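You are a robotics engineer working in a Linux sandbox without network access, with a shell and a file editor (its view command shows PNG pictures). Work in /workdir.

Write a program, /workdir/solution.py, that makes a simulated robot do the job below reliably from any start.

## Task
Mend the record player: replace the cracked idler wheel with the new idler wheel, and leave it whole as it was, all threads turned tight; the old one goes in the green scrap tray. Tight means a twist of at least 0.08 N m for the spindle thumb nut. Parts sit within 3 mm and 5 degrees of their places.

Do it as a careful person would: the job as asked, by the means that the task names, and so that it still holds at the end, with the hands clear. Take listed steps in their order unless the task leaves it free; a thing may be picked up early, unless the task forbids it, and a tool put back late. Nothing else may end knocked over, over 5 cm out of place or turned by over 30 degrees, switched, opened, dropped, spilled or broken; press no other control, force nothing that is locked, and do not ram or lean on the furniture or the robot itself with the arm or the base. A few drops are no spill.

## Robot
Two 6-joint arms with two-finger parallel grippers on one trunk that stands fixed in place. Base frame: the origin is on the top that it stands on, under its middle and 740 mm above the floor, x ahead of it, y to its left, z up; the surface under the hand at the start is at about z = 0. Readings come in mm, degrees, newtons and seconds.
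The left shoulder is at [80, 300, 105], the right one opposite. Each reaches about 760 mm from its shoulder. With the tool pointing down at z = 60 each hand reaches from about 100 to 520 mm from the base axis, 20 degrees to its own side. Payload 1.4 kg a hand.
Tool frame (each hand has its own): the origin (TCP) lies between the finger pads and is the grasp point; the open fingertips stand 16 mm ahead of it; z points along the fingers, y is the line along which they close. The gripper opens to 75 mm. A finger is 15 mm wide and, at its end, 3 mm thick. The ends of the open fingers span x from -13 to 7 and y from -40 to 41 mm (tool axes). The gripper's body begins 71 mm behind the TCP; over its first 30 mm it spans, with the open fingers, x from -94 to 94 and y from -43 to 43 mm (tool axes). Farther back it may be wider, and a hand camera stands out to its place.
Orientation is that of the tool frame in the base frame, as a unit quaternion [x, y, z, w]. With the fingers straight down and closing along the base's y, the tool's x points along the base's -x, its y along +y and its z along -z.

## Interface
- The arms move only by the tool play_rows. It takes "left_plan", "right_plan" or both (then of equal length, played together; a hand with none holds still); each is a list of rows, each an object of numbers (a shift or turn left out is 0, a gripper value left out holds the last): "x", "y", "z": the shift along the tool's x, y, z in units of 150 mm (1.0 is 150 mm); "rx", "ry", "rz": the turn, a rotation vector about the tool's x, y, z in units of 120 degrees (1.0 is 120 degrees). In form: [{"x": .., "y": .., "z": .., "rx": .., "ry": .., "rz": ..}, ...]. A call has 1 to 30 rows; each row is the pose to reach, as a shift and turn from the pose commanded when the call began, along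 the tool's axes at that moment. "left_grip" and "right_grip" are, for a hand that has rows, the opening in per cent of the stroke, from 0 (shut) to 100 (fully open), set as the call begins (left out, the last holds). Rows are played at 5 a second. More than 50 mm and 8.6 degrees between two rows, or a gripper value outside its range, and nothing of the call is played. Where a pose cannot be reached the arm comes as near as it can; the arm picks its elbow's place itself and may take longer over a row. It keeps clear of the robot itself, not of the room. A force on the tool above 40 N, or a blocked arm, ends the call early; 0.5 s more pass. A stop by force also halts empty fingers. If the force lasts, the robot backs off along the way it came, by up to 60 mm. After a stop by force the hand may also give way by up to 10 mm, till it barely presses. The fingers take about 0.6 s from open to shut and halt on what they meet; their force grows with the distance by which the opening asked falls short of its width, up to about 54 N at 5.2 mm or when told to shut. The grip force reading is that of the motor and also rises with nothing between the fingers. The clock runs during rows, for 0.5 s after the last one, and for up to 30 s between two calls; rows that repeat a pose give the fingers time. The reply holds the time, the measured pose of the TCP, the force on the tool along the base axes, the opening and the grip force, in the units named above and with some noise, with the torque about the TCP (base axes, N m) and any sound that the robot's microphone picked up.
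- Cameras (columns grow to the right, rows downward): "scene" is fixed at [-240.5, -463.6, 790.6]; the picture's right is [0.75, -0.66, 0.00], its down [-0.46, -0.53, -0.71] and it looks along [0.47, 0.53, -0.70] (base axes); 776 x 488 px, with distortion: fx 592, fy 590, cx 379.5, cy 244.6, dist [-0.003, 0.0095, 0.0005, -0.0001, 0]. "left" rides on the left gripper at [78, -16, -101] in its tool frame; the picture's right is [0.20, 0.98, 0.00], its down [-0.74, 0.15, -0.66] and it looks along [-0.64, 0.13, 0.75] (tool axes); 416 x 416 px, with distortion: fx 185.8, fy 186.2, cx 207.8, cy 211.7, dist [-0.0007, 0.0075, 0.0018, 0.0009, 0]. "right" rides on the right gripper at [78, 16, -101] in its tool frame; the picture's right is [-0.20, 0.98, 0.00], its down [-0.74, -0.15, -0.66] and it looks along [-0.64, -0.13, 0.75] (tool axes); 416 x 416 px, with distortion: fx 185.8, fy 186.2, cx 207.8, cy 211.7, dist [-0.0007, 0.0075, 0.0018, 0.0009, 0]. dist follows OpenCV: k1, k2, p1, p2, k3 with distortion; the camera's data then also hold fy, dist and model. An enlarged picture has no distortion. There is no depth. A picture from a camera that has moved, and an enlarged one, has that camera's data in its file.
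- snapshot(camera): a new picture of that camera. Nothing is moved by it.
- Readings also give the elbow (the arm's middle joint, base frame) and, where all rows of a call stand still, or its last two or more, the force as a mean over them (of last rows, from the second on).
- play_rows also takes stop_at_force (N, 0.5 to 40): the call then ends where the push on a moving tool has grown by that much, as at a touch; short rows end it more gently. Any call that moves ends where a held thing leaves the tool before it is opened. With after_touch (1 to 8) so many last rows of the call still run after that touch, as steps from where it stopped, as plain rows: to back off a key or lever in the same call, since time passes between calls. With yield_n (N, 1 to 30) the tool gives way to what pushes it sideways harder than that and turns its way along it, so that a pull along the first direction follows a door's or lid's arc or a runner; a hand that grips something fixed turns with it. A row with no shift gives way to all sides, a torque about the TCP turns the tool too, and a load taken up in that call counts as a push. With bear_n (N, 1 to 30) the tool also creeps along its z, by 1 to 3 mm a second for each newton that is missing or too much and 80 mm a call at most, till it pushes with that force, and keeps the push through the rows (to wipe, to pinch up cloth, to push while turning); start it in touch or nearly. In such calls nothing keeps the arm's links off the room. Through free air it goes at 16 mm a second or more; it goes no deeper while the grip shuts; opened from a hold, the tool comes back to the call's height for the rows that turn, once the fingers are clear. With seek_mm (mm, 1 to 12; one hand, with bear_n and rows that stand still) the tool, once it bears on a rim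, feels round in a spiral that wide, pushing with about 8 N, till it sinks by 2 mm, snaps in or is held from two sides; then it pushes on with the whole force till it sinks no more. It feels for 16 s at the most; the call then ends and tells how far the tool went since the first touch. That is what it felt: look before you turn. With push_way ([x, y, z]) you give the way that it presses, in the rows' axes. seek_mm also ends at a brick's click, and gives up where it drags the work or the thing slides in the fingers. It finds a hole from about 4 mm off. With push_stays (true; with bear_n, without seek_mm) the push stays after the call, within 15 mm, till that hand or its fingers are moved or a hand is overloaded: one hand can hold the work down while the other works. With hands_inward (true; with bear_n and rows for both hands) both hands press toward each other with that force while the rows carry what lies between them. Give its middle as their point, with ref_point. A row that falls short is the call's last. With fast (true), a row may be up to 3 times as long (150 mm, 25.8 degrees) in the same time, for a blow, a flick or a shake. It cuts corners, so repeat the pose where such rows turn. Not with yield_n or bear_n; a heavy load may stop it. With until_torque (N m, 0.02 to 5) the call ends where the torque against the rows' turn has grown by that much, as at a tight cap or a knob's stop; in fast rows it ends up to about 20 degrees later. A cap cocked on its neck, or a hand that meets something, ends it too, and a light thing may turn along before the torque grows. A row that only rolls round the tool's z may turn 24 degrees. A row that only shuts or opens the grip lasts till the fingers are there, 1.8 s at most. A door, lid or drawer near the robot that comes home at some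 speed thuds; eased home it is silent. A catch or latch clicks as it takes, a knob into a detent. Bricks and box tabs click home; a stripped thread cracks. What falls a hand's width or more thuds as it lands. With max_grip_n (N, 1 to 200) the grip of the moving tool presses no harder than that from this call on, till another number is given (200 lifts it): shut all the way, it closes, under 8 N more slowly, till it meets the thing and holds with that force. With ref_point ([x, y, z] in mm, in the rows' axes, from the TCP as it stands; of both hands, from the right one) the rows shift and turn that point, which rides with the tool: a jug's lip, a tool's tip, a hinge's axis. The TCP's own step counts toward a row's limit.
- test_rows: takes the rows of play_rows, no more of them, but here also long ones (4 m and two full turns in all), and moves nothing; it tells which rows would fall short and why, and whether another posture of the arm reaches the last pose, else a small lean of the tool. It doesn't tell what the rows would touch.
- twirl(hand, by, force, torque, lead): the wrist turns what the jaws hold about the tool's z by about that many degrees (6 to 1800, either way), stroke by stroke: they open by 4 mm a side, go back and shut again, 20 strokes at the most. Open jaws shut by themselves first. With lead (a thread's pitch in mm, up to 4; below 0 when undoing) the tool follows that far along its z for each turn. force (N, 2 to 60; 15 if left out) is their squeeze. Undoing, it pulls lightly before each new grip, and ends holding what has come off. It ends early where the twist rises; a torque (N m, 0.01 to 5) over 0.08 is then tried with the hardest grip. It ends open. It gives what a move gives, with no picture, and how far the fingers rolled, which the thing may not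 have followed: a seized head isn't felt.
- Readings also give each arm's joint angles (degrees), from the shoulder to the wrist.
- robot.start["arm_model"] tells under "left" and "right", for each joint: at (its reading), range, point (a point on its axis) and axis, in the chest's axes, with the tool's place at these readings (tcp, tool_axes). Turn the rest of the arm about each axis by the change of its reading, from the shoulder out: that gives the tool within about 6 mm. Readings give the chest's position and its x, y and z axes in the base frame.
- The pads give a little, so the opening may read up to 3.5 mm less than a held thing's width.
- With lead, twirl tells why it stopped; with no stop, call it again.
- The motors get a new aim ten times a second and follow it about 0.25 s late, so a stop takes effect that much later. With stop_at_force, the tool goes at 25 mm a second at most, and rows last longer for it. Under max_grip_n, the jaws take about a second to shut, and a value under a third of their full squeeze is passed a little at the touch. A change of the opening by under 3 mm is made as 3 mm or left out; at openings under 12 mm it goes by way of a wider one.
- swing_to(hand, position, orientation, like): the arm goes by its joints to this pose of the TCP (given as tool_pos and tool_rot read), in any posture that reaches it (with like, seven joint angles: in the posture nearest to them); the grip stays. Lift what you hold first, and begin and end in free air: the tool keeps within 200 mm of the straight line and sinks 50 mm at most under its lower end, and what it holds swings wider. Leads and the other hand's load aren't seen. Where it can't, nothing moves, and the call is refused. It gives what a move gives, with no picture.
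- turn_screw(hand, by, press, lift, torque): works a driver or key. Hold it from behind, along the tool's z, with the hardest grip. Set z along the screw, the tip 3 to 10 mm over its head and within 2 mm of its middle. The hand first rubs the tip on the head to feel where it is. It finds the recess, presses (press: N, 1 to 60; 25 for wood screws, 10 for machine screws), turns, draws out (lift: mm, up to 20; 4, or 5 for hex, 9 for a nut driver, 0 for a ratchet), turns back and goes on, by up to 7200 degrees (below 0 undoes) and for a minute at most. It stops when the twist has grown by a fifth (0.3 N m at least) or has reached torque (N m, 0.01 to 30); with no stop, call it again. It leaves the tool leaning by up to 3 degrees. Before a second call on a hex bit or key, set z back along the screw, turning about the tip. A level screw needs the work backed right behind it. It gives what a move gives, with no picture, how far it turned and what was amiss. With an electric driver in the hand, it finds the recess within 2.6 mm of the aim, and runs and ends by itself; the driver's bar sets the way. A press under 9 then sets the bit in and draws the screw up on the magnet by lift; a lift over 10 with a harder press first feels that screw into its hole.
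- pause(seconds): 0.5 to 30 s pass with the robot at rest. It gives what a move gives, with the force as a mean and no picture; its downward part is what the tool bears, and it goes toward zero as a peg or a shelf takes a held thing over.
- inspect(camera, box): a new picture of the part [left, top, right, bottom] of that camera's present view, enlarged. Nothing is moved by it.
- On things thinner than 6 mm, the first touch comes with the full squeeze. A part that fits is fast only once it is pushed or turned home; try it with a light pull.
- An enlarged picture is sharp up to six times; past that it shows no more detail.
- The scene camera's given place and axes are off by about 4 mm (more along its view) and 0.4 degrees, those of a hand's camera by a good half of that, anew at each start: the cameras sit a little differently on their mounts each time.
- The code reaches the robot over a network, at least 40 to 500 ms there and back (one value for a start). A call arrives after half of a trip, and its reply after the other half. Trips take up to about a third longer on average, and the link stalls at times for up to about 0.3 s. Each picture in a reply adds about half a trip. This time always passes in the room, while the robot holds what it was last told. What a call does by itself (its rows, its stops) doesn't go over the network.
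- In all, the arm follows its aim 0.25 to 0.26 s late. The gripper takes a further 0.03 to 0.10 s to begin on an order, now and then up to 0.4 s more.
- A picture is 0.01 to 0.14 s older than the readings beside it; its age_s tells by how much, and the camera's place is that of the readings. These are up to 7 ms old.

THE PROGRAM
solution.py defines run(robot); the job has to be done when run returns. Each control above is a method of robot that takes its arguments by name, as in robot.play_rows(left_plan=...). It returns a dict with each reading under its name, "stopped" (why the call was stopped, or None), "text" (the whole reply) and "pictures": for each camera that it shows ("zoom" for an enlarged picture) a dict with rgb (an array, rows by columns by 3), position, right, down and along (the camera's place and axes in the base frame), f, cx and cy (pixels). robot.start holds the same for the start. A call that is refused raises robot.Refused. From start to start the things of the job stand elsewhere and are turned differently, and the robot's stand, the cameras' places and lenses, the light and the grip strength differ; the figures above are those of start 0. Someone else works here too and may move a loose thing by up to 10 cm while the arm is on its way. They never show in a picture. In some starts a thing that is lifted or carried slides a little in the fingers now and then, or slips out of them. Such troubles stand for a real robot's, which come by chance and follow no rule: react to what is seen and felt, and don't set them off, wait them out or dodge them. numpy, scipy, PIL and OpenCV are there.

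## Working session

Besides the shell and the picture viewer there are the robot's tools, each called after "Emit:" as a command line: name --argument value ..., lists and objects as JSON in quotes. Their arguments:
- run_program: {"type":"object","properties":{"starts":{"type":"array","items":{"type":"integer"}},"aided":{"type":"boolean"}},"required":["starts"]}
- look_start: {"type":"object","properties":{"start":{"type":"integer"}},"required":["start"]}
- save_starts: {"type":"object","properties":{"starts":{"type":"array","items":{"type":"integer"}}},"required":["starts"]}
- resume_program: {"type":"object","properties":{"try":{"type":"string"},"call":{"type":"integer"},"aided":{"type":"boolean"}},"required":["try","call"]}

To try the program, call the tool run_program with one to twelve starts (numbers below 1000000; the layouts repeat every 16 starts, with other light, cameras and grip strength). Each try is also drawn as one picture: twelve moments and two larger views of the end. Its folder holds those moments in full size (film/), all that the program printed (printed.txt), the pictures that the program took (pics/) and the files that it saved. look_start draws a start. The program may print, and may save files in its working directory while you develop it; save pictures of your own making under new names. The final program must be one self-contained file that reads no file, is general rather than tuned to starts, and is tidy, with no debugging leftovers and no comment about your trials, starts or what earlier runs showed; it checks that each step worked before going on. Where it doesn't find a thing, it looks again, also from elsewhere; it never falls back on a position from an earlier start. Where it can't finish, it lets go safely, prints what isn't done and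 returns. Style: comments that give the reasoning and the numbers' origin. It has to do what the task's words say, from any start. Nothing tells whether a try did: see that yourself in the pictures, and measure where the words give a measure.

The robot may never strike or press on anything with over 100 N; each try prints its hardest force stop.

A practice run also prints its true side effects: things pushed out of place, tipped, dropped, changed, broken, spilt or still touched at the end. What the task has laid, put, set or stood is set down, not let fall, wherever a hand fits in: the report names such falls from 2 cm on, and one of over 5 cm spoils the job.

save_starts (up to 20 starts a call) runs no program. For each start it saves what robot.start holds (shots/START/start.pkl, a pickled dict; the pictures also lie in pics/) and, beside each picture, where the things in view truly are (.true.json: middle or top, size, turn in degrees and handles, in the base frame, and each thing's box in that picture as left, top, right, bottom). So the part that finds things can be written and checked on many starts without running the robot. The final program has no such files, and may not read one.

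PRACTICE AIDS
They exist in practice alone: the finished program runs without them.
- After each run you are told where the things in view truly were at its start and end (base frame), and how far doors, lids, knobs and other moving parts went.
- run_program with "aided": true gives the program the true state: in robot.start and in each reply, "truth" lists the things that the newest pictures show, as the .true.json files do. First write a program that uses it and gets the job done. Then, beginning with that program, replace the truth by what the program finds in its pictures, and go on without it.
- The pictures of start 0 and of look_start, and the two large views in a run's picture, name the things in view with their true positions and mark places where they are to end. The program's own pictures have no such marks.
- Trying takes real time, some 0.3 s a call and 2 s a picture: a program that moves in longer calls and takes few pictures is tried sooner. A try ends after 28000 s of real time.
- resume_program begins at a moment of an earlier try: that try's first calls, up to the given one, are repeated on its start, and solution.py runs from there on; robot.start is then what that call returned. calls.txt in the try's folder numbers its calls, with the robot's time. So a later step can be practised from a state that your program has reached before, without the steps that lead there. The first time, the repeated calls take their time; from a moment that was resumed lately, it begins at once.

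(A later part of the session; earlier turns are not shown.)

Emit:
run_program --starts '[139,140,141,142,143,144,145,146,147,148,149,150]' --aided false

```text
start 139: the program ran to its end; ended at 786 s after 532 calls; force stops 0; side effects: none; picture: runs/045_start139/film.png
truly, at the start (base frame, mm): portable record player middle [198.0, 69.0, 56.0], turned -74.0 degrees; new idler wheel middle [53.0, -152.0, 5.0], turned -57.0 degrees; turntable platter middle [192.0, 101.0, 82.0], turned -74.0 degrees; spindle thumb nut middle [192.0, 101.0, 108.0], turned -74.0 degrees; scrap top [263.0, -175.0, 4.0], turned -90.0 degrees; tent card middle [428.0, -400.0, 25.0], turned -90.0 degrees; leaflet middle [503.0, 107.0, 133.0], turned -97.0 degrees; green scrap tray middle [263.0, -175.0, 11.0], turned -90.0 degrees; finished oil lamp middle [448.0, -520.0, 111.0], turned -120.0 degrees; shade ring middle [208.0, -390.0, 5.0], turned -70.0 degrees
truly, at the end (base frame, mm): portable record player middle [198.0, 69.0, 56.0], turned -74.0 degrees; turntable platter middle [192.0, 101.0, 82.0], turned -75.0 degrees; spindle thumb nut middle [192.0, 101.0, 108.0], turned -42.0 degrees; cracked idler wheel middle [255.0, -179.0, 9.0], turned -146.0 degrees; scrap top [263.0, -175.0, 4.0], turned -90.0 degrees; shade ring middle [208.0, -390.0, 5.0], turned -70.0 degrees; green scrap tray middle [263.0, -175.0, 11.0], turned -90.0 degrees; tent card middle [428.0, -400.0, 25.0], turned -90.0 degrees; lamp burner middle [81.0, -446.0, 20.0], turned 50.0 degrees; finished oil lamp middle [448.0, -520.0, 111.0], turned -120.0 degrees; china lamp font middle [178.0, -580.0, 48.0], turned -90.0 degrees; leaflet middle [503.0, 107.0, 133.0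], turned -97.0 degrees
The record player is mended.

start 140: the program ran to its end; ended at 571 s after 447 calls; force stops 0; side effects: none; picture: runs/045_start140/film.png
truly, at the start (base frame, mm): portable record player middle [293.0, 57.0, 56.0], turned -90.0 degrees; new idler wheel middle [129.0, -124.0, 5.0], turned -94.0 degrees; turntable platter middle [297.0, 89.0, 82.0], turned -90.0 degrees; spindle thumb nut middle [297.0, 89.0, 108.0], turned -90.0 degrees; scrap top [263.0, -175.0, 4.0], turned -90.0 degrees; tent card middle [428.0, -400.0, 25.0], turned -90.0 degrees; green scrap tray middle [263.0, -175.0, 11.0], turned -90.0 degrees; finished oil lamp middle [448.0, -520.0, 111.0], turned -120.0 degrees; shade ring middle [208.0, -390.0, 5.0], turned -70.0 degrees; leaflet middle [536.0, 85.0, 133.0], turned -91.0 degrees; china lamp font middle [178.0, -580.0, 48.0], turned -90.0 degrees; lamp burner middle [81.0, -446.0, 20.0], turned 50.0 degrees
truly, at the end (base frame, mm): portable record player middle [293.0, 57.0, 56.0], turned -90.0 degrees; turntable platter middle [296.0, 89.0, 82.0], turned -90.0 degrees; spindle thumb nut middle [297.0, 89.0, 108.0], turned -26.0 degrees; cracked idler wheel middle [256.0, -181.0, 9.0], turned -149.0 degrees; scrap top [263.0, -179.0, 4.0], turned -89.0 degrees; shade ring middle [208.0, -390.0, 5.0], turned -70.0 degrees; green scrap tray middle [263.0, -179.0, 11.0], turned -89.0 degrees; tent card middle [428.0, -400.0, 25.0], turned -90.0 degrees; lamp burner middle [81.0, -446.0, 20.0], turned 50.0 degrees; finished oil lamp middle [448.0, -520.0, 111.0], turned -120.0 degrees; china lamp font middle [178.0, -580.0, 48.0], turned -90.0 degrees; leaflet middle [536.0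, 85.0, 133.0], turned -91.0 degrees
The record player is mended.

start 141: the program ran to its end; ended at 371 s after 308 calls; force stops 0; side effects: none; picture: runs/045_start141/film.png
truly, at the start (base frame, mm): portable record player middle [214.0, 34.0, 56.0], turned -87.0 degrees; new idler wheel middle [135.0, -194.0, 5.0], turned -125.0 degrees; turntable platter middle [216.0, 66.0, 82.0], turned -87.0 degrees; spindle thumb nut middle [216.0, 66.0, 108.0], turned -87.0 degrees; scrap top [263.0, -175.0, 4.0], turned -90.0 degrees; tent card middle [428.0, -400.0, 25.0], turned -90.0 degrees; green scrap tray middle [263.0, -175.0, 11.0], turned -90.0 degrees; finished oil lamp middle [448.0, -520.0, 111.0], turned -120.0 degrees; shade ring middle [208.0, -390.0, 5.0], turned -70.0 degrees; leaflet middle [495.0, -19.0, 133.0], turned -82.0 degrees; china lamp font middle [178.0, -580.0, 48.0], turned -90.0 degrees; lamp burner middle [81.0, -446.0, 20.0], turned 50.0 degrees
truly, at the end (base frame, mm): portable record player middle [214.0, 34.0, 56.0], turned -87.0 degrees; new idler wheel middle [130.0, -270.0, 5.0], turned -139.0 degrees; turntable platter middle [220.0, 255.0, 20.0], turned -37.0 degrees; idler clip middle [175.0, 99.0, 63.0], turned -123.0 degrees; spindle thumb nut middle [284.0, 349.0, 6.0], turned -4.0 degrees; cracked idler wheel middle [255.0, -178.0, 9.0], turned -145.0 degrees; scrap top [263.0, -175.0, 4.0], turned -90.0 degrees; shade ring middle [208.0, -390.0, 5.0], turned -70.0 degrees; green scrap tray middle [263.0, -175.0, 11.0], turned -90.0 degrees; tent card middle [428.0, -400.0, 25.0], turned -90.0 degrees; lamp burner middle [81.0, -446.0, 20.0], turned 50.0 degrees; finished oil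 lamp middle [448.0, -520.0, 111.0], turned -120.0 degrees; china lamp font middle [178.0, -580.0, 48.0], turned -90.0 degrees; leaflet middle [495.0, -19.0, 133.0], turned -82.0 degrees
Stopped, since the new wheel is out of reach.  Not done: fit the new wheel; fit the idler clip; fit the platter; screw the thumb nut tight; take the hands clear.

start 142: the program ran to its end; ended at 642 s after 477 calls; force stops 0; side effects: none; picture: runs/045_start142/film.png
truly, at the start (base frame, mm): portable record player middle [235.0, 74.0, 56.0], turned -59.0 degrees; new idler wheel middle [109.0, -171.0, 5.0], turned -93.0 degrees; turntable platter middle [222.0, 103.0, 82.0], turned -59.0 degrees; spindle thumb nut middle [222.0, 103.0, 108.0], turned -59.0 degrees; scrap top [263.0, -175.0, 4.0], turned -90.0 degrees; tent card middle [428.0, -400.0, 25.0], turned -90.0 degrees; green scrap tray middle [263.0, -175.0, 11.0], turned -90.0 degrees; finished oil lamp middle [448.0, -520.0, 111.0], turned -120.0 degrees; shade ring middle [208.0, -390.0, 5.0], turned -70.0 degrees; leaflet middle [507.0, 21.0, 133.0], turned -90.0 degrees
truly, at the end (base frame, mm): portable record player middle [235.0, 74.0, 56.0], turned -59.0 degrees; turntable platter middle [222.0, 104.0, 82.0], turned -60.0 degrees; spindle thumb nut middle [222.0, 103.0, 108.0], turned 4.0 degrees; cracked idler wheel middle [259.0, -177.0, 9.0], turned -145.0 degrees; scrap top [263.0, -175.0, 4.0], turned -90.0 degrees; shade ring middle [208.0, -390.0, 5.0], turned -70.0 degrees; green scrap tray middle [263.0, -175.0, 11.0], turned -90.0 degrees; tent card middle [428.0, -400.0, 25.0], turned -90.0 degrees; lamp burner middle [81.0, -446.0, 20.0], turned 50.0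 degrees; china lamp font middle [178.0, -580.0, 48.0], turned -90.0 degrees; finished oil lamp middle [448.0, -520.0, 111.0], turned -120.0 degrees; leaflet middle [507.0, 21.0, 133.0], turned -90.0 degrees
The record player is mended.

start 143: the program ran to its end; ended at 637 s after 460 calls; force stops 0; side effects: none; picture: runs/045_start143/film.png
truly, at the start (base frame, mm): portable record player middle [219.0, 57.0, 56.0], turned -112.0 degrees; new idler wheel middle [166.0, -204.0, 5.0], turned -120.0 degrees; turntable platter middle [235.0, 85.0, 82.0], turned -112.0 degrees; spindle thumb nut middle [235.0, 85.0, 108.0], turned -112.0 degrees; scrap top [263.0, -175.0, 4.0], turned -90.0 degrees; tent card middle [428.0, -400.0, 25.0], turned -90.0 degrees; green scrap tray middle [263.0, -175.0, 11.0], turned -90.0 degrees; finished oil lamp middle [448.0, -520.0, 111.0], turned -120.0 degrees; shade ring middle [208.0, -390.0, 5.0], turned -70.0 degrees; leaflet middle [512.0, 39.0, 133.0], turned -93.0 degrees
truly, at the end (base frame, mm): portable record player middle [219.0, 57.0, 56.0], turned -112.0 degrees; turntable platter middle [235.0, 85.0, 82.0], turned -113.0 degrees; spindle thumb nut middle [235.0, 85.0, 108.0], turned -22.0 degrees; cracked idler wheel middle [257.0, -178.0, 9.0], turned -153.0 degrees; scrap top [263.0, -175.0, 4.0], turned -90.0 degrees; shade ring middle [208.0, -390.0, 5.0], turned -70.0 degrees; green scrap tray middle [263.0, -175.0, 11.0], turned -90.0 degrees; tent card middle [428.0, -400.0, 25.0], turned -90.0 degrees; finished oil lamp middle [448.0, -520.0, 111.0], turned -120.0 degrees; leaflet middle [512.0, 39.0, 133.0], turned -93.0 degrees
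The record player is mended.

start 144: the program ran to its end; ended at 565 s after 483 calls; force stops 0; side effects: none; picture: runs/045_start144/film.png
truly, at the start (base frame, mm): portable record player middle [259.0, 67.0, 56.0], turned -96.0 degrees; new idler wheel middle [135.0, -215.0, 5.0], turned -92.0 degrees; turntable platter middle [266.0, 98.0, 82.0], turned -96.0 degrees; spindle thumb nut middle [266.0, 98.0, 108.0], turned -96.0 degrees; scrap top [263.0, -175.0, 4.0], turned -90.0 degrees; tent card middle [428.0, -400.0, 25.0], turned -90.0 degrees; green scrap tray middle [263.0, -175.0, 11.0], turned -90.0 degrees; finished oil lamp middle [448.0, -520.0, 111.0], turned -120.0 degrees; shade ring middle [208.0, -390.0, 5.0], turned -70.0 degrees; leaflet middle [521.0, 51.0, 133.0], turned -92.0 degrees
truly, at the end (base frame, mm): portable record player middle [259.0, 67.0, 56.0], turned -96.0 degrees; turntable platter middle [266.0, 99.0, 82.0], turned -94.0 degrees; spindle thumb nut middle [266.0, 99.0, 108.0], turned -60.0 degrees; cracked idler wheel middle [257.0, -178.0, 9.0], turned -151.0 degrees; scrap top [263.0, -175.0, 4.0], turned -90.0 degrees; shade ring middle [208.0, -390.0, 5.0], turned -70.0 degrees; green scrap tray middle [263.0, -175.0, 11.0], turned -90.0 degrees; tent card middle [428.0, -400.0, 25.0], turned -90.0 degrees; finished oil lamp middle [448.0, -520.0, 111.0], turned -120.0 degrees; leaflet middle [521.0, 51.0, 133.0], turned -92.0 degrees
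The record player is mended.

start 145: the program ran to its end; ended at 621 s after 512 calls; force stops 0; side effects: none; picture: runs/045_start145/film.png
truly, at the start (base frame, mm): portable record player middle [224.0, 50.0, 56.0], turned -60.0 degrees; new idler wheel middle [36.0, -159.0, 5.0], turned -87.0 degrees; turntable platter middle [211.0, 80.0, 82.0], turned -60.0 degrees; spindle thumb nut middle [211.0, 80.0, 108.0], turned -60.0 degrees; scrap top [263.0, -175.0, 4.0], turned -90.0 degrees; tent card middle [428.0, -400.0, 25.0], turned -90.0 degrees; green scrap tray middle [263.0, -175.0, 11.0], turned -90.0 degrees; finished oil lamp middle [448.0, -520.0, 111.0], turned -120.0 degrees; shade ring middle [208.0, -390.0, 5.0], turned -70.0 degrees; leaflet middle [514.0, -49.0, 133.0], turned -84.0 degrees; china lamp font middle [178.0, -580.0, 48.0], turned -90.0 degrees; lamp burner middle [81.0, -446.0, 20.0], turned 50.0 degrees
truly, at the end (base frame, mm): portable record player middle [224.0, 50.0, 56.0], turned -60.0 degrees; turntable platter middle [211.0, 80.0, 82.0], turned -66.0 degrees; spindle thumb nut middle [211.0, 80.0, 108.0], turned 5.0 degrees; cracked idler wheel middle [255.0, -177.0, 9.0], turned -145.0 degrees; scrap top [263.0, -175.0, 4.0], turned -90.0 degrees; shade ring middle [208.0, -390.0, 5.0], turned -70.0 degrees; green scrap tray middle [263.0, -175.0, 11.0], turned -90.0 degrees; tent card middle [428.0, -400.0, 25.0], turned -90.0 degrees; lamp burner middle [81.0, -446.0, 20.0], turned 50.0 degrees; finished oil lamp middle [448.0, -520.0, 111.0], turned -120.0 degrees; china lamp font middle [178.0, -580.0, 48.0], turned -90.0 degrees; leaflet middle [514.0, -49.0, 133.0], turned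 -84.0 degrees
The record player is mended.

start 146: the program ran to its end; ended at 634 s after 513 calls; force stops 0; side effects: none; picture: runs/045_start146/film.png
truly, at the start (base frame, mm): portable record player middle [250.0, 95.0, 56.0], turned -82.0 degrees; new idler wheel middle [61.0, -89.0, 5.0], turned -78.0 degrees; turntable platter middle [249.0, 128.0, 82.0], turned -82.0 degrees; spindle thumb nut middle [249.0, 128.0, 108.0], turned -82.0 degrees; tent card middle [428.0, -400.0, 25.0], turned -90.0 degrees; green scrap tray middle [263.0, -175.0, 11.0], turned -90.0 degrees; finished oil lamp middle [448.0, -520.0, 111.0], turned -120.0 degrees; leaflet middle [506.0, 64.0, 133.0], turned -85.0 degrees
truly, at the end (base frame, mm): portable record player middle [250.0, 95.0, 56.0], turned -82.0 degrees; turntable platter middle [249.0, 128.0, 82.0], turned -103.0 degrees; spindle thumb nut middle [249.0, 128.0, 108.0], turned -13.0 degrees; cracked idler wheel middle [255.0, -177.0, 9.0], turned -148.0 degrees; scrap top [263.0, -175.0, 4.0], turned -90.0 degrees; shade ring middle [208.0, -390.0, 5.0], turned -70.0 degrees; green scrap tray middle [263.0, -175.0, 11.0], turned -90.0 degrees; tent card middle [428.0, -400.0, 25.0], turned -90.0 degrees; lamp burner middle [81.0, -446.0, 20.0], turned 50.0 degrees; finished oil lamp middle [448.0, -520.0, 111.0], turned -120.0 degrees; china lamp font middle [178.0, -580.0, 48.0], turned -90.0 degrees; leaflet middle [506.0, 64.0, 133.0], turned -85.0 degrees
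The record player is mended.

start 147: the program ran to its end; ended at 676 s after 443 calls; force stops 0; side effects: none; picture: runs/045_start147/film.png
truly, at the start (base frame, mm): portable record player middle [197.0, 85.0, 56.0], turned -102.0 degrees; new idler wheel middle [139.0, -185.0, 5.0], turned -51.0 degrees; turntable platter middle [208.0, 116.0, 82.0], turned -102.0 degrees; spindle thumb nut middle [208.0, 116.0, 108.0], turned -102.0 degrees; scrap top [263.0, -175.0, 4.0], turned -90.0 degrees; green scrap tray middle [263.0, -175.0, 11.0], turned -90.0 degrees; shade ring middle [208.0, -390.0, 5.0], turned -70.0 degrees; tent card middle [428.0, -400.0, 25.0], turned -90.0 degrees; finished oil lamp middle [448.0, -520.0, 111.0], turned -120.0 degrees; lamp burner middle [81.0, -446.0, 20.0], turned 50.0 degrees; leaflet middle [455.0, -35.0, 133.0], turned -96.0 degrees; china lamp font middle [178.0, -580.0, 48.0], turned -90.0 degrees
truly, at the end (base frame, mm): portable record player middle [197.0, 85.0, 56.0], turned -102.0 degrees; turntable platter middle [208.0, 116.0, 82.0], turned -104.0 degrees; spindle thumb nut middle [208.0, 116.0, 108.0], turned -63.0 degrees; cracked idler wheel middle [256.0, -179.0, 9.0], turned -146.0 degrees; scrap top [263.0, -175.0, 4.0], turned -90.0 degrees; shade ring middle [208.0, -390.0, 5.0], turned -70.0 degrees; green scrap tray middle [263.0, -175.0, 11.0], turned -90.0 degrees; tent card middle [428.0, -400.0, 25.0], turned -90.0 degrees; lamp burner middle [81.0, -446.0, 20.0], turned 50.0 degrees; finished oil lamp middle [448.0, -520.0, 111.0], turned -120.0 degrees; china lamp font middle [178.0, -580.0, 48.0], turned -90.0 degrees; leaflet middle [455.0, -35.0,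 133.0], turned -96.0 degrees
The record player is mended.

start 148: the program ran to its end; ended at 655 s after 562 calls; force stops 0; side effects: none; picture: runs/045_start148/film.png
truly, at the start (base frame, mm): portable record player middle [249.0, 72.0, 56.0], turned -103.0 degrees; new idler wheel middle [152.0, -244.0, 5.0], turned -78.0 degrees; turntable platter middle [260.0, 103.0, 82.0], turned -103.0 degrees; spindle thumb nut middle [260.0, 103.0, 108.0], turned -103.0 degrees; scrap top [263.0, -175.0, 4.0], turned -90.0 degrees; tent card middle [428.0, -400.0, 25.0], turned -90.0 degrees; green scrap tray middle [263.0, -175.0, 11.0], turned -90.0 degrees; finished oil lamp middle [448.0, -520.0, 111.0], turned -120.0 degrees; shade ring middle [208.0, -390.0, 5.0], turned -70.0 degrees; leaflet middle [501.0, -5.0, 133.0], turned -91.0 degrees; china lamp font middle [178.0, -580.0, 48.0], turned -90.0 degrees; lamp burner middle [81.0, -446.0, 20.0], turned 50.0 degrees
truly, at the end (base frame, mm): portable record player middle [249.0, 72.0, 56.0], turned -103.0 degrees; turntable platter middle [260.0, 103.0, 82.0], turned -105.0 degrees; spindle thumb nut middle [260.0, 103.0, 108.0], turned -43.0 degrees; cracked idler wheel middle [254.0, -178.0, 9.0], turned -149.0 degrees; scrap top [263.0, -175.0, 4.0], turned -90.0 degrees; shade ring middle [208.0, -390.0, 5.0], turned -70.0 degrees; green scrap tray middle [263.0, -175.0, 11.0], turned -90.0 degrees; tent card middle [428.0, -400.0, 25.0], turned -90.0 degrees; lamp burner middle [81.0, -446.0, 20.0], turned 50.0 degrees; finished oil lamp middle [448.0, -520.0, 111.0], turned -120.0 degrees; china lamp font middle [178.0, -580.0, 48.0], turned -90.0 degrees; leaflet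 middle [501.0, -5.0, 133.0], turned -91.0 degrees
The record player is mended.

start 149: the program ran to its end; ended at 606 s after 520 calls; force stops 0; side effects: none; picture: runs/045_start149/film.png
truly, at the start (base frame, mm): portable record player middle [269.0, 64.0, 56.0], turned -94.0 degrees; new idler wheel middle [143.0, -203.0, 5.0], turned -115.0 degrees; turntable platter middle [275.0, 95.0, 82.0], turned -94.0 degrees; spindle thumb nut middle [275.0, 95.0, 108.0], turned -94.0 degrees; scrap top [263.0, -175.0, 4.0], turned -90.0 degrees; tent card middle [428.0, -400.0, 25.0], turned -90.0 degrees; green scrap tray middle [263.0, -175.0, 11.0], turned -90.0 degrees; finished oil lamp middle [448.0, -520.0, 111.0], turned -120.0 degrees; shade ring middle [208.0, -390.0, 5.0], turned -70.0 degrees; leaflet middle [506.0, -46.0, 133.0], turned -86.0 degrees; china lamp font middle [178.0, -580.0, 48.0], turned -90.0 degrees; lamp burner middle [81.0, -446.0, 20.0], turned 50.0 degrees
truly, at the end (base frame, mm): portable record player middle [269.0, 64.0, 56.0], turned -94.0 degrees; turntable platter middle [275.0, 96.0, 82.0], turned -94.0 degrees; spindle thumb nut middle [275.0, 95.0, 108.0], turned -76.0 degrees; cracked idler wheel middle [257.0, -178.0, 9.0], turned -147.0 degrees; scrap top [263.0, -175.0, 4.0], turned -90.0 degrees; shade ring middle [208.0, -390.0, 5.0], turned -70.0 degrees; green scrap tray middle [263.0, -175.0, 11.0], turned -90.0 degrees; tent card middle [428.0, -400.0, 25.0], turned -90.0 degrees; lamp burner middle [81.0, -446.0, 20.0], turned 50.0 degrees; finished oil lamp middle [448.0, -520.0, 111.0], turned -120.0 degrees; china lamp font middle [178.0, -580.0, 48.0], turned -90.0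 degrees; leaflet middle [506.0, -46.0, 133.0], turned -86.0 degrees
The record player is mended.

start 150: the program ran to its end; ended at 734 s after 506 calls; force stops 0; side effects: none; picture: runs/045_start150/film.png
truly, at the start (base frame, mm): portable record player middle [270.0, 41.0, 56.0], turned -77.0 degrees; new idler wheel middle [157.0, -227.0, 5.0], turned -75.0 degrees; turntable platter middle [267.0, 73.0, 82.0], turned -77.0 degrees; spindle thumb nut middle [267.0, 73.0, 108.0], turned -77.0 degrees; scrap top [263.0, -175.0, 4.0], turned -90.0 degrees; tent card middle [428.0, -400.0, 25.0], turned -90.0 degrees; green scrap tray middle [263.0, -175.0, 11.0], turned -90.0 degrees; finished oil lamp middle [448.0, -520.0, 111.0], turned -120.0 degrees; shade ring middle [208.0, -390.0, 5.0], turned -70.0 degrees; leaflet middle [517.0, 42.0, 133.0], turned -90.0 degrees; china lamp font middle [178.0, -580.0, 48.0], turned -90.0 degrees; lamp burner middle [81.0, -446.0, 20.0], turned 50.0 degrees
truly, at the end (base frame, mm): portable record player middle [270.0, 41.0, 56.0], turned -77.0 degrees; turntable platter middle [267.0, 73.0, 82.0], turned -78.0 degrees; spindle thumb nut middle [267.0, 73.0, 108.0], turned -19.0 degrees; cracked idler wheel middle [256.0, -176.0, 9.0], turned -147.0 degrees; scrap top [263.0, -175.0, 4.0], turned -90.0 degrees; shade ring middle [208.0, -390.0, 5.0], turned -70.0 degrees; green scrap tray middle [263.0, -175.0, 11.0], turned -90.0 degrees; tent card middle [428.0, -400.0, 25.0], turned -90.0 degrees; lamp burner middle [81.0, -446.0, 20.0], turned 50.0 degrees; finished oil lamp middle [448.0, -520.0, 111.0], turned -120.0 degrees; china lamp font middle [178.0, -580.0,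 48.0], turned -90.0 degrees; leaflet middle [517.0, 42.0, 133.0], turned -90.0 degrees
The record player is mended.
```

View /workdir/runs/045_start141/film.png

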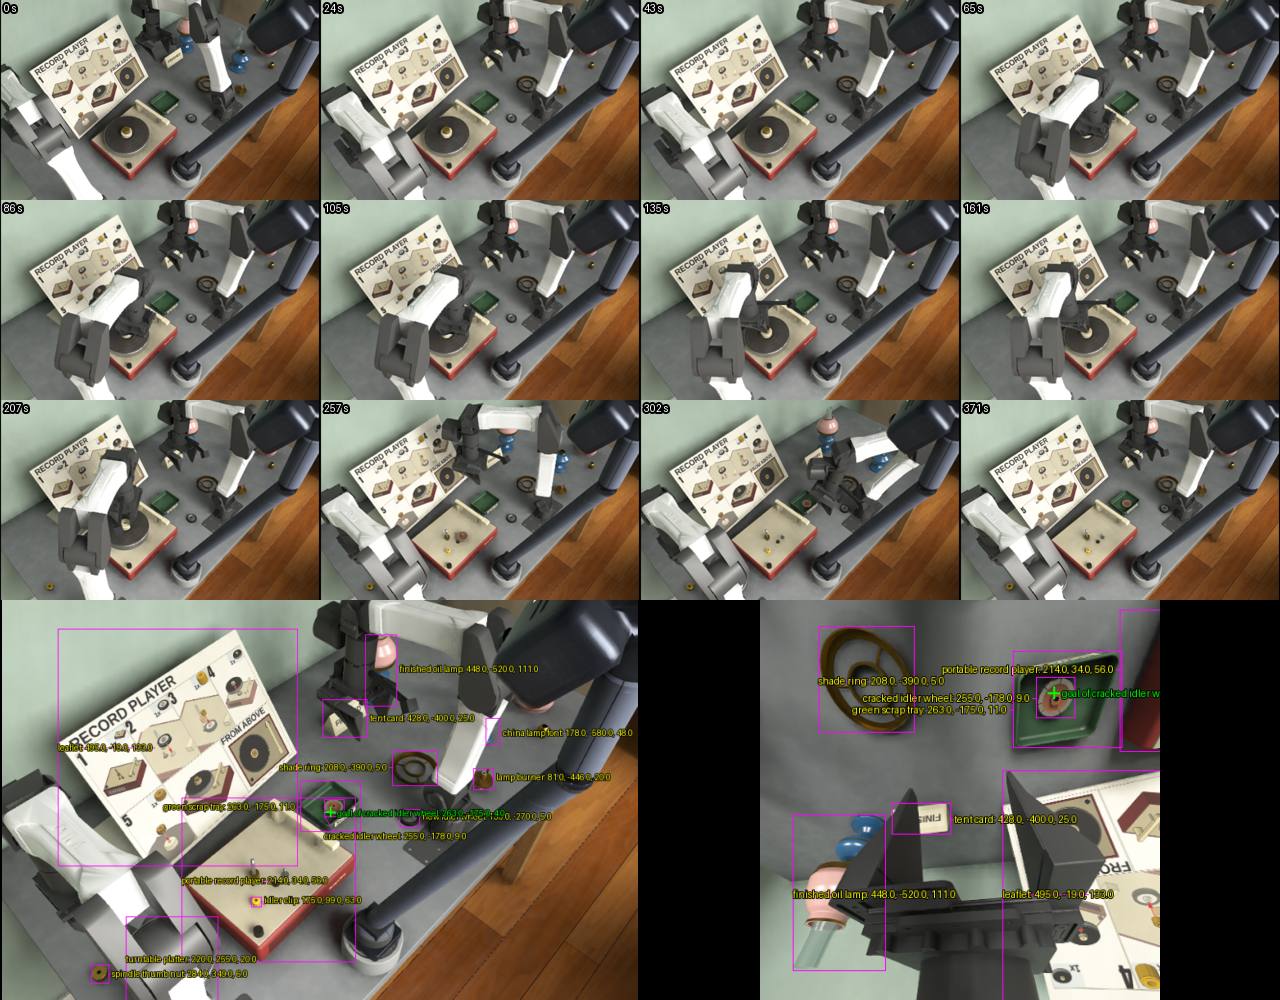

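```bash
cd /workdir && cp solution.py solution_045.py && cat runs/045_start141/printed.txt | tail; tail -25 runs/045_start141/calls.txt | cut -c1-200; sed -n 330,760p solution.py
```

```text
Stopped, since the new wheel is out of reach.  Not done: fit the new wheel; fit the idler clip; fit the platter; screw the thumb nut tight; take the hands clear.
284 352.7 s inspect
285 353.7 s inspect
286 355.4 s test_rows
287 355.7 s test_rows
288 355.9 s test_rows
289 356.2 s test_rows
290 357.1 s swing_to
291 358.0 s play_rows
292 359.0 s play_rows
293 359.9 s swing_to
294 360.2 s test_rows
295 361.5 s play_rows
296 361.7 s inspect
297 362.6 s inspect
298 364.4 s test_rows
299 364.6 s test_rows
300 364.9 s test_rows
301 365.2 s test_rows
302 365.4 s test_rows
303 365.6 s test_rows
304 366.5 s swing_to
305 367.4 s play_rows
306 368.5 s play_rows
307 369.4 s swing_to
308 371.3 s play_rows

def spindle_outline(eye):
    """The steel tip against the platter's cream hub; the origin is the middle of its top."""
    toward = bearing(eye)
    sides = [line(*ring(3, 0, [angle]) - [(0, 0, 6), (0, 0, 1.5)], ring(1, 0, [angle])[0], -YELLOW, 12)
             for angle in (toward - 90, toward + 90)]
    return sides + [arc(2.2, 0, -YELLOW, 20, (toward + 130, toward + 230))]


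def clip_outline(eye):
    # Between the fingers its top lies in shade, where only the lack of blue is left of the yellow.
    return silhouette(eye, (7.1, 0, YELLOW), (6.1, 10.2, NO_BLUE), 60) + [arc(2.7, 10.1, -YELLOW, 12)]


def tumbled_outline(eye, foot, top, height, bore):
    """Nut or clip from any side.  Only its top is chamfered, which tells the two ends apart."""
    toward, half = bearing(eye), np.degrees(np.arccos(min(1, foot / norm(eye[:2]))))
    edges = [line(*ring(foot, 0, [angle]) + [(0, 0, 1), (0, 0, height - 2)], ring(1, 0, [angle])[0], YELLOW, 10)
             for angle in (toward - half, toward + half)]
    for radius, z, outward in ((foot, 0, -1), (top, height, 1)):
        facing = (eye[2] - z) * outward / norm(eye)
        if facing > 0.1:  # the more of a face is in view, the more its crisp bore counts
            edges += [arc(radius, z, ANY, 40), arc(bore, z, ANY, int(60 * facing))]
        else:
            edges.append(arc(radius, z, YELLOW, 24, (toward - 0.85 * half, toward + 0.85 * half)))
            edges[-1][:, 2, 2] = outward
    return edges


def platter_outline(eye):
    return [arc(75.1, 26, DARK, 120), *silhouette(eye, (19.05, 27.2, LIGHT), (19.1, 39.5, LIGHT), 72)]


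def old_wheel_outline(eye):
    # Its grey tyre is now lighter and now darker than what lies behind; the brown disc is sure.
    return [arc(15, 8, BROWN, 72)]


def new_wheel_outline(eye):
    return [arc(15, 8, LIGHT, 72), arc(2.8, 10.2, DARK, 12), *silhouette(eye, (20, 0.6, DARK), (20, 7.8, DARK), 48)]


class Thing:
    """Something to be found: outline is for the fine fit, marks and gap for the coarse scan."""

    def __init__(self, name, radius, outline, marks, gap, solids):
        self.name, self.radius, self.outline, self.solids = name, radius, outline, solids
        self.marks, self.gap = np.vstack(marks), gap
        self.freedom = (10, 10, 4, 1, 1, 0.01)  # how far from its guessed pose on the bench it may seem
        self.pose = None  # in the base frame, as last seen; None while unknown or in a hand
        self.propped = False  # whether a fall has left it aslant on something
        self.may_have_tumbled, self.tilt, self.posture = False, 0, np.eye(4)  # see SmallPart


class Part(Thing):
    """A round part with a bore, which goes on a pin of the player."""

    def __init__(self, name, outline, marks, gap, drums, *, side, width, tips, squeeze, lean, pin, seat, entry,
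                 play=0.2):
        # The solids stay a little inside the true shape, so that they do not hide its own edges.
        super().__init__(name, drums[0][0], outline, marks, gap,
                         [Solid.drum(radius - 0.9, (low + 0.7, high - 0.7)) for radius, low, high in drums])
        self.height = drums[-1][2]
        self.side = side        # the hand that handles it
        self.width = width      # of what the fingers close on
        self.opening = width + 18
        self.tips = tips        # height of the fingertips over its underside
        self.squeeze = squeeze  # N
        self.lean = lean        # of the hand from the vertical; it spares the wrist's pitch joint
        self.pin = pin
        self.seat = seat        # its height when it is home
        self.entry = entry      # its height when the bore's mouth meets the pin's tip
        self.play = play        # how far off its pin it may seem; a crisp outline needs no such help
        self.mounted = False    # whether it is on its pin, home or not
        self.tried = []         # the hand's poses at which the present grip has failed


class SmallPart(Part):
    """A part so squat that a fall can leave it on its side or overturned.

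    Its pose is then that of an upright frame beneath its middle, and posture leads from there to its own."""

    def __init__(self, *arguments, rims, **details):
        super().__init__(*arguments, **details)
        self.rims, self.upright = rims, (self.outline, self.marks, self.solids)
        self.top_way = np.zeros(3)  # where its top pointed when the hand laid it down, if it did

    def lay(self, tilt):
        """Takes it to be tipped about y: by 90 degrees it is on its side, by 180 overturned."""
        middle = abs(twist([0, 0, 0, 0, tilt, 0])[2, :3]) @ (self.radius, 0, self.height / 2)
        self.tilt, self.posture = tilt, twist([0, 0, middle, 0, tilt, 0]) @ frame(z=-self.height / 2)
        outline, marks, solids = self.upright
        self.outline = self.outline_as_laid if tilt else outline
        self.marks = move_edges(frame(z=middle - self.height / 2), marks)
        self.solids = [solid.moved(self.posture) for solid in solids]

    def outline_as_laid(self, eye):
        return [move_edges(self.posture, edges)
                for edges in tumbled_outline(apply(inv(self.posture), eye), *self.rims)]


def make_parts():
    wheel = dict(drums=[(20, 0, 8), (6, 7, 10)], side="right", width=40, tips=1.5, squeeze=40, lean=10,
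                 pin=POST, seat=61.0, entry=POST_TOP)
    return (
        SmallPart("thumb nut", nut_outline, [arc(13, 6, YELLOW, 16)], 6, [(12.5, 0, 11)], rims=(12.3, 11.7, 11, 3.3),
                  side="left", width=25, tips=3.0, squeeze=40, lean=0, pin=SPINDLE, seat=104.3, entry=SPINDLE_TOP,
                  play=3),
        # The platter's bore begins 8 mm above its rim.
        Part("platter", platter_outline, [arc(21, 34, LIGHT, 16), arc(76, 26, DARK, 24)], 8,
             [(78.5, 0, 26), (19, 25, 40)], side="left", width=38, tips=29.5, squeeze=60, lean=6,
             pin=SPINDLE, seat=62.0, entry=SPINDLE_TOP - 8),
        SmallPart("idler clip", clip_outline, [arc(8.5, 5, YELLOW, 16)], 4, [(7, 0, 10)], rims=(6.8, 5.9, 10.1, 2.65),
                  side="left", width=14, tips=2.5, squeeze=60, lean=0, pin=POST, seat=71.5, entry=POST_TOP),
        Part("cracked wheel", old_wheel_outline, [arc(15, 8, BROWN, 24)], 3, **wheel),
        Part("new wheel", new_wheel_outline, [arc(14.7, 8, LIGHT, 24), arc(20.5, 6, DARK, 16)], 2.8, **wheel),
    )


# ------------------------------------------------------------------------------ the arms

JOINTS = [0, 1, 3, 4, 5, 6]  # of the seven readings, the third is no joint of this arm
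# Friction holds each joint until its command is this far ahead; gravity adds a little bias.
FRICTION = np.array([0.35, 0.9, 0.8, 0.55, 0.65, 0.55])
BIAS = np.array([0, -0.1, -0.2, 0, 0, 0])
STROKE = 75.0    # the fingers' full opening
FINGERTIP = 17.0  # how far ahead of the TCP the fingertips touch
PAD = (0, 0, 12)  # the spot between the fingers that goes on a flat part's rim

# Corners of the finger's edges that the hand camera sees: x, y from the inner face, z.
FINGER_EDGES = [
    ((6.04, 0.06, 15.14), (-5.7, -0.15, 13.96), (0, -1, 0), 8),
    ((-5.7, -0.15, 13.96), (-30.89, 0.74, -15.01), (0, -1, 0), 24),
    ((6.69, 2.79, 15.8), (6.72, 7.74, -12.19), (0, 1, 0), 16),
    ((6.72, 7.74, -12.19), (6.83, 15.1, -30.02), (0, 1, 0), 14),
]


def finger_outline(width):
    edges = []
    for side in (-1, 1):
        for start, end, outward, count in FINGER_EDGES:
            a, b, mirror = np.add(start, (0, width / 2, 0)), np.add(end, (0, width / 2, 0)), np.array([1, side, 1])
            edges.append(line((a + 0.12 * (b - a)) * mirror, (b + 0.12 * (a - b)) * mirror,
                              outward * mirror, DARK, count))
    return edges


def finger_section(z):
    """The finger is a wedge that widens toward -x: its least x and its thickness at this z."""
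    return -6 - 0.87 * (FINGERTIP - z), np.interp(-z, (-FINGERTIP, 12, 30, 71), (3, 8, 15, 30))


def hand_solids(width):
    fingers = [Solid([(x, side * (width / 2 + y), z) for z in (FINGERTIP, -71) for least, thick in [finger_section(z)]
                      for x in (least, 7.5) for y in (0, thick)]) for side in (-1, 1)]
    return fingers + [Solid.box((-94, 8), (-52, 52), (-150, -58))]


def hand_points(width):
    """Points all over fingers, body, camera and wrist, close enough for the spindle not to slip between."""
    points = [(x, y, z) for x in np.linspace(-94, 104, 12) for y in np.linspace(-43, 43, 5)
              for z in (-71 if x < 20 else -82, -125)]
    for z in (-150, -190, -230):  # the hand rolls about x = -44; the wrist stands out to any side of that
        points += list(ring(72, z, range(0, 360, 20), (-44, 0)))
    for z in np.linspace(FINGERTIP, -71, 16):
        least, thick = finger_section(z)
        points += [(x, side * (width / 2 + y), z) for side in (-1, 1) for y in (0, thick)
                   for x in np.linspace(least, 7, int((7 - least) / 7) + 2)]
    return np.array(points)


def hand_frame(yaw, lean):
    """Fingers down, leaning toward `yaw`, which is also the way that the camera looks."""
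    return frame(yaw=yaw) @ twist([0, 0, 0, 0, 180 - lean, 0])


def lean_of(hold):
    """The hand's lean at which a part that is held like this is upright."""
    return bearing(-hold[[2, 0], 2])


def raised(pose, by):
    return frame(z=by) @ pose


class Arm:
    """One arm, driven joint by joint, since friction and the readings' errors sit in the joints.

    joints are the readings, aim the command, and offset what the camera says that the readings
    lack.  The poses that it takes and gives are true ones, as far as that is known."""

    def __init__(self, robot, side):
        self.robot, self.side = robot, side
        model, chest = robot.start["arm_model"][side], np.array(robot.start["chest position"]).round()
        self.zero, self.range = np.array(model["at"])[JOINTS], np.array(model["range"])[JOINTS]
        self.axes = np.array(model["axis"])[JOINTS]
        self.axes /= norm(self.axes, axis=1, keepdims=True)
        self.pivots = np.array(model["point"])[JOINTS] + chest
        self.tool = from_axes(model["tool_axes"], model["tcp"] + chest)
        self.home = frame(260, self.pivots[0, 1], 150) @ hand_frame(0, 0)
        self.offset = self.surveyed = self.trim = np.zeros(6)
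        self.part = self.hold = None  # what it holds, and that part's pose in the tool's frame
        self.heard = ""
        self.take(robot.start)
        self.aim = self.joints
        self.lens = Picture(robot.start["pictures"][side])
        self.mount = inv(self.lens.pose) @ self.forward(self.joints)[0]  # the tool, seen from the camera

    # ---- kinematics

    def forward(self, joints):
        """The tool's pose, and its shift and turn for a degree of each joint."""
        pose, axes, pivots = np.eye(4), [], []
        turns = Rotation.from_rotvec(self.axes * (joints - self.zero)[:, None], degrees=True).as_matrix()
        for axis, pivot, turn in zip(self.axes, self.pivots, turns):
            axes.append(pose[:3, :3] @ axis)
            pivots.append(apply(pose, pivot))
            pose = pose @ np.block([[turn, (pivot - turn @ pivot)[:, None]], [np.zeros(3), 1]])
        pose = pose @ self.tool
        return pose, np.vstack([np.radians(np.cross(axes, pose[:3, 3] - pivots)).T, np.transpose(axes)])

    @staticmethod
    def gap(pose, goal):
        """Shift and turn from a pose to a goal, along the base's axes."""
        return np.r_[goal[:3, 3] - pose[:3, 3], untwist(goal @ inv(pose))[3:]]

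    def solve(self, goal, joints, limited=True):
        """The readings that give this pose.  Where a joint runs out, the hand leans instead."""
        low, high = self.range[:, 0] + 1, self.range[:, 1] - 1
        for _ in range(30):
            pose, jacobian = self.forward(joints + self.offset)
            gap = self.gap(pose, goal)
            step = np.linalg.solve(jacobian.T @ jacobian + 1e-4 * np.eye(6), jacobian.T @ gap)
            stuck = limited & (((joints >= high) & (step > 0)) | ((joints <= low) & (step < 0)))
            if stuck.any():
                jacobian = jacobian * ~stuck
                step = np.linalg.solve(jacobian.T @ jacobian + 1e-4 * np.eye(6), jacobian.T @ gap)
            joints = joints + step * min(1, 15 / max(abs(step).max(), 1e-9))
            joints = joints.clip(low, high) if limited else joints
            if abs(step).max() < 1e-3:
                break
        return joints

    def reaches(self, goal):
        usual = self.zero + [self.outward(goal) * self.axes[0, 2], 0, 0, 0, 0, 0]
        gap = self.gap(self.forward(self.solve(goal, usual) + self.offset)[0], goal)
        return norm(gap[:3]) < 2 and norm(gap[3:]) < 3

    def nearby(self, places):
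        """Those of these places that are at most a hand's length beyond its reach."""
        return places[norm((places - self.pivots[0])[:, :2], axis=1) < 560]

    def outward(self, pose):
        """The bearing of a place from the arm's foot: the yaw at which the wrist is not rolled."""
        return bearing(pose[:3, 3] - self.pivots[0])

    def swung(self, pose, limit):
        """The pose, swung round the arm's foot until its bearing is within the limit."""
        foot, outward = frame(*self.pivots[0, :2]), self.outward(pose)
        return foot @ frame(yaw=np.clip(outward, -limit, limit) - outward) @ inv(foot) @ pose

    def roll(self, pose):
        return wrap(bearing(pose[:3, 1]) - 90 - self.outward(pose))

    @property
    def pose(self):
        return self.forward(self.joints + self.offset)[0]

    @property
    def view(self):
        """Takes base points to the camera's frame."""
        return self.mount @ inv(self.pose)

    def is_really_at(self, pose):
        self.offset = self.offset + self.solve(pose, self.joints, limited=False) - self.joints

    # ---- readings

    def take(self, reply):
        self.reply, self.width = reply, reply[self.side + "_gripper_width"]
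        self.heard += reply.get("heard") or ""
        # The angles are rounded to 0.1 degrees; the tool's pose, read with them, fills that in.
        joints = np.array(reply[self.side + "_joint angles"])[JOINTS]
        read = from_axes(Rotation.from_quat(reply[self.side + "_tool_rot"]).as_matrix().T,
                         reply[self.side + "_tool_pos"])
        pose, jacobian = self.forward(joints)
        noise = np.array([0.15] * 3 + [0.05] * 3)
        self.joints = joints + np.linalg.lstsq(np.vstack([jacobian / noise[:, None], np.eye(6) / 0.035]),
                                               np.r_[self.gap(pose, read) / noise, np.zeros(6)], rcond=None)[0]

    def picture(self, around=None, radius=0):
        """The camera's whole view, or enlarged to `radius` mm round a point of the base frame."""
        box = np.r_[0, 0, self.lens.size]
        if around is not None:
            point = apply(self.view, around)
            half = np.clip(radius * self.lens.focal[0] / max(point[2], 50), self.lens.size[0] / 12, 150)
            middle = self.lens.pixels(point).clip(half, self.lens.size - half)
            box = np.r_[middle - half, middle + half]
        return Picture(self.robot.inspect(camera=self.side, box=box.tolist())["pictures"]["zoom"])

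    def calibrate(self):
        """The camera sits a few mm off its given place; the open fingers show where it really is."""
        picture = self.picture(apply(self.pose, (-4, 0, -4)), 66)
        mount, share = fit(picture, self.mount, lambda eye: finger_outline(self.width), [],
                           (3, 3, 3, 0.3, 0.3, 0.3), (20, 14, 10, 6, 4, 3, 3))
        if share > 0.6:
            self.mount = mount
        return share > 0.6

    # ---- motion

    def swing(self, aim):
        """An absolute move, which also makes the command known."""
        self.aim, goal = aim, self.forward(aim)[0]
        self.take(self.robot.swing_to(hand=self.side, position=goal[:3, 3].tolist(),
                                      orientation=Rotation.from_matrix(goal[:3, :3]).as_quat().tolist(),
                                      like=np.insert(aim, 2, 0).tolist()))

    def within_range(self, aims):
        return np.clip(aims, self.range[:, 0] + 0.1, self.range[:, 1] - 0.1)

    def plan(self, aims):
        """The robot's rows for these commands."""
        begin, turn, rows = inv(self.forward(self.aim)[0]), np.zeros(3), []
        for aim in aims:
            shift, short_way = untwist(begin @ self.forward(aim)[0]).reshape(2, 3)
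            # Past half a turn the rotation vector has to go on growing, and not flip over.
            turn = short_way * (1 - 360 / norm(short_way)) if norm(short_way - turn) > 180 else short_way
            rows.append(dict(zip(("x", "y", "z", "rx", "ry", "rz"), np.r_[shift / 150, turn / 120].tolist())))
        return {self.side + "_plan": rows}

    def gets_through(self, poses, margin):
        """Asks the robot whether this path is clear of its body, with a margin at the last two poses."""
        toward = [bearing(centre - poses[-1][:3, 3]) for centre in (self.pivots[0], 0)]  # own foot, trunk
        probes = [frame(*shift) @ pose for pose in poses[-2:] for shift in ring(margin, -4, toward)]
        aims = self.aims_through(poses + probes, step=60, turn=30)
        aims = aims[:-6][::len(aims) // 24 + 1] + aims[-6:]
        return "fall short" not in self.robot.test_rows(**self.plan(self.within_range(aims)))["text"]

    def play(self, aims, opening=None, **options):
        """Commands these joint angles, a row each.  Returns why it stopped early, if it did."""
        longest = np.array([45, 8.4]) * (3 if options.get("fast") else 1)
        rows, last = [], self.aim
        for aim in self.within_range(aims):
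            step = self.gap(self.forward(last)[0], self.forward(aim)[0])
            count = int(max(norm(step.reshape(2, 3), axis=1) / longest)) + 1
            rows += list(np.linspace(last, aim, count + 1)[1:])
            last = aim
        if opening is not None:
            options[self.side + "_grip"] = float(np.clip(100 * opening / STROKE, 0, 100))
        for first in range(0, len(rows), 30):
            chunk = rows[first:first + 30]
            self.take(self.robot.play_rows(**self.plan(chunk), **options))
            stopped = self.reply["stopped"]
            short = "out of reach" in self.reply["text"]
            self.aim = self.joints if stopped or short else chunk[-1]  # a stop sets the command to the reading
            if short:
                raise Setback("the arm's own body is in its way")
            if self.part and self.width < self.part.width - 5:
                part, self.part, self.trim = self.part, None, np.zeros(6)
                part.pose = frame(*(self.pose @ self.hold)[:3, 3])
                raise Setback(f"the {part.name} slipped out of the fingers")
            if stopped:
                return stopped
        return None

    def between(self, start, end, step, turn=7):
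        """Poses from one to another.  The way curves round the arm's foot, and so keeps off it."""
        foot = self.pivots[0] * [1, 1, 0]
        ends = np.array([[norm((pose[:3, 3] - foot)[:2]), self.outward(pose), pose[2, 3], self.roll(pose)]
                         for pose in (start, end)])

        def upright(radius, outward, z, roll):
            return frame(*foot, outward) @ frame(radius, 0, z, roll)

        first = inv(upright(*ends[0])) @ start
        lean = untwist(inv(first) @ inv(upright(*ends[1])) @ end)
        change = ends[1] - ends[0]
        count = int(max(norm(end[:3, 3] - start[:3, 3]) / step, abs(change[1] + change[3]) / turn, norm(lean) / 5)) + 1
        return [upright(*(ends[0] + t * change)) @ first @ twist(t * lean) for t in np.arange(1, count + 1) / count]

    def aims_through(self, poses, step=25, turn=7):
        """Commands for a path.  Each joint is told more by what friction will take from it."""
        wanted = resting = self.joints
        ahead, start, aims = (self.aim - self.joints - self.trim - BIAS).clip(-FRICTION, FRICTION), self.pose, []
        for end in poses:
            for pose in self.between(start, end, step, turn):
                wanted = self.solve(pose, wanted)
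                moves = np.abs(wanted - resting) > 0.08
                ahead = np.where(moves, FRICTION * np.sign(wanted - resting), ahead)
                resting = np.where(moves, wanted, resting)
                aims.append(wanted + ahead + BIAS + self.trim)
            start = end
        return aims

    def move(self, *poses, step=25, **options):
        aims = self.aims_through(poses, step)
        stopped = self.play(aims + aims[-1:], **options)  # the repeated row lets it come to rest
        if stopped:
            raise Setback(stopped)

    def approach(self, goal):
        """Comes down on the goal from just above it, and learns how the load makes the arm sag.

        A small correction sticks and then jumps; a fresh run from above ends within about 0.7 mm."""
        above = [raised(goal, 8)] if self.pose[2, 3] < goal[2, 3] + 6 else []
        self.move(*above, goal, step=5)
        self.trim = (self.trim + 0.4 * (self.solve(goal, self.joints) - self.joints)).clip(-1.5, 1.5)

    def relax(self):
        """Takes out the force with which the hand presses."""
        self.play([self.joints + BIAS + self.trim] * 2)

    def recover(self):
        """Like relax, but after a stop that has left the command known only roughly."""
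        try:
            self.swing(self.within_range(self.joints + BIAS + self.trim))
        except self.robot.Refused:  # too near its own body for that; rows still get it away
            self.aim = self.joints

    def shut(self, force):
        self.play([self.aim], opening=0, max_grip_n=force)

    def open(self, width):
        self.part, self.trim = None, np.zeros(6)
        self.play([self.aim], opening=width)


# ------------------------------------------------------------- what is where on the bench
```

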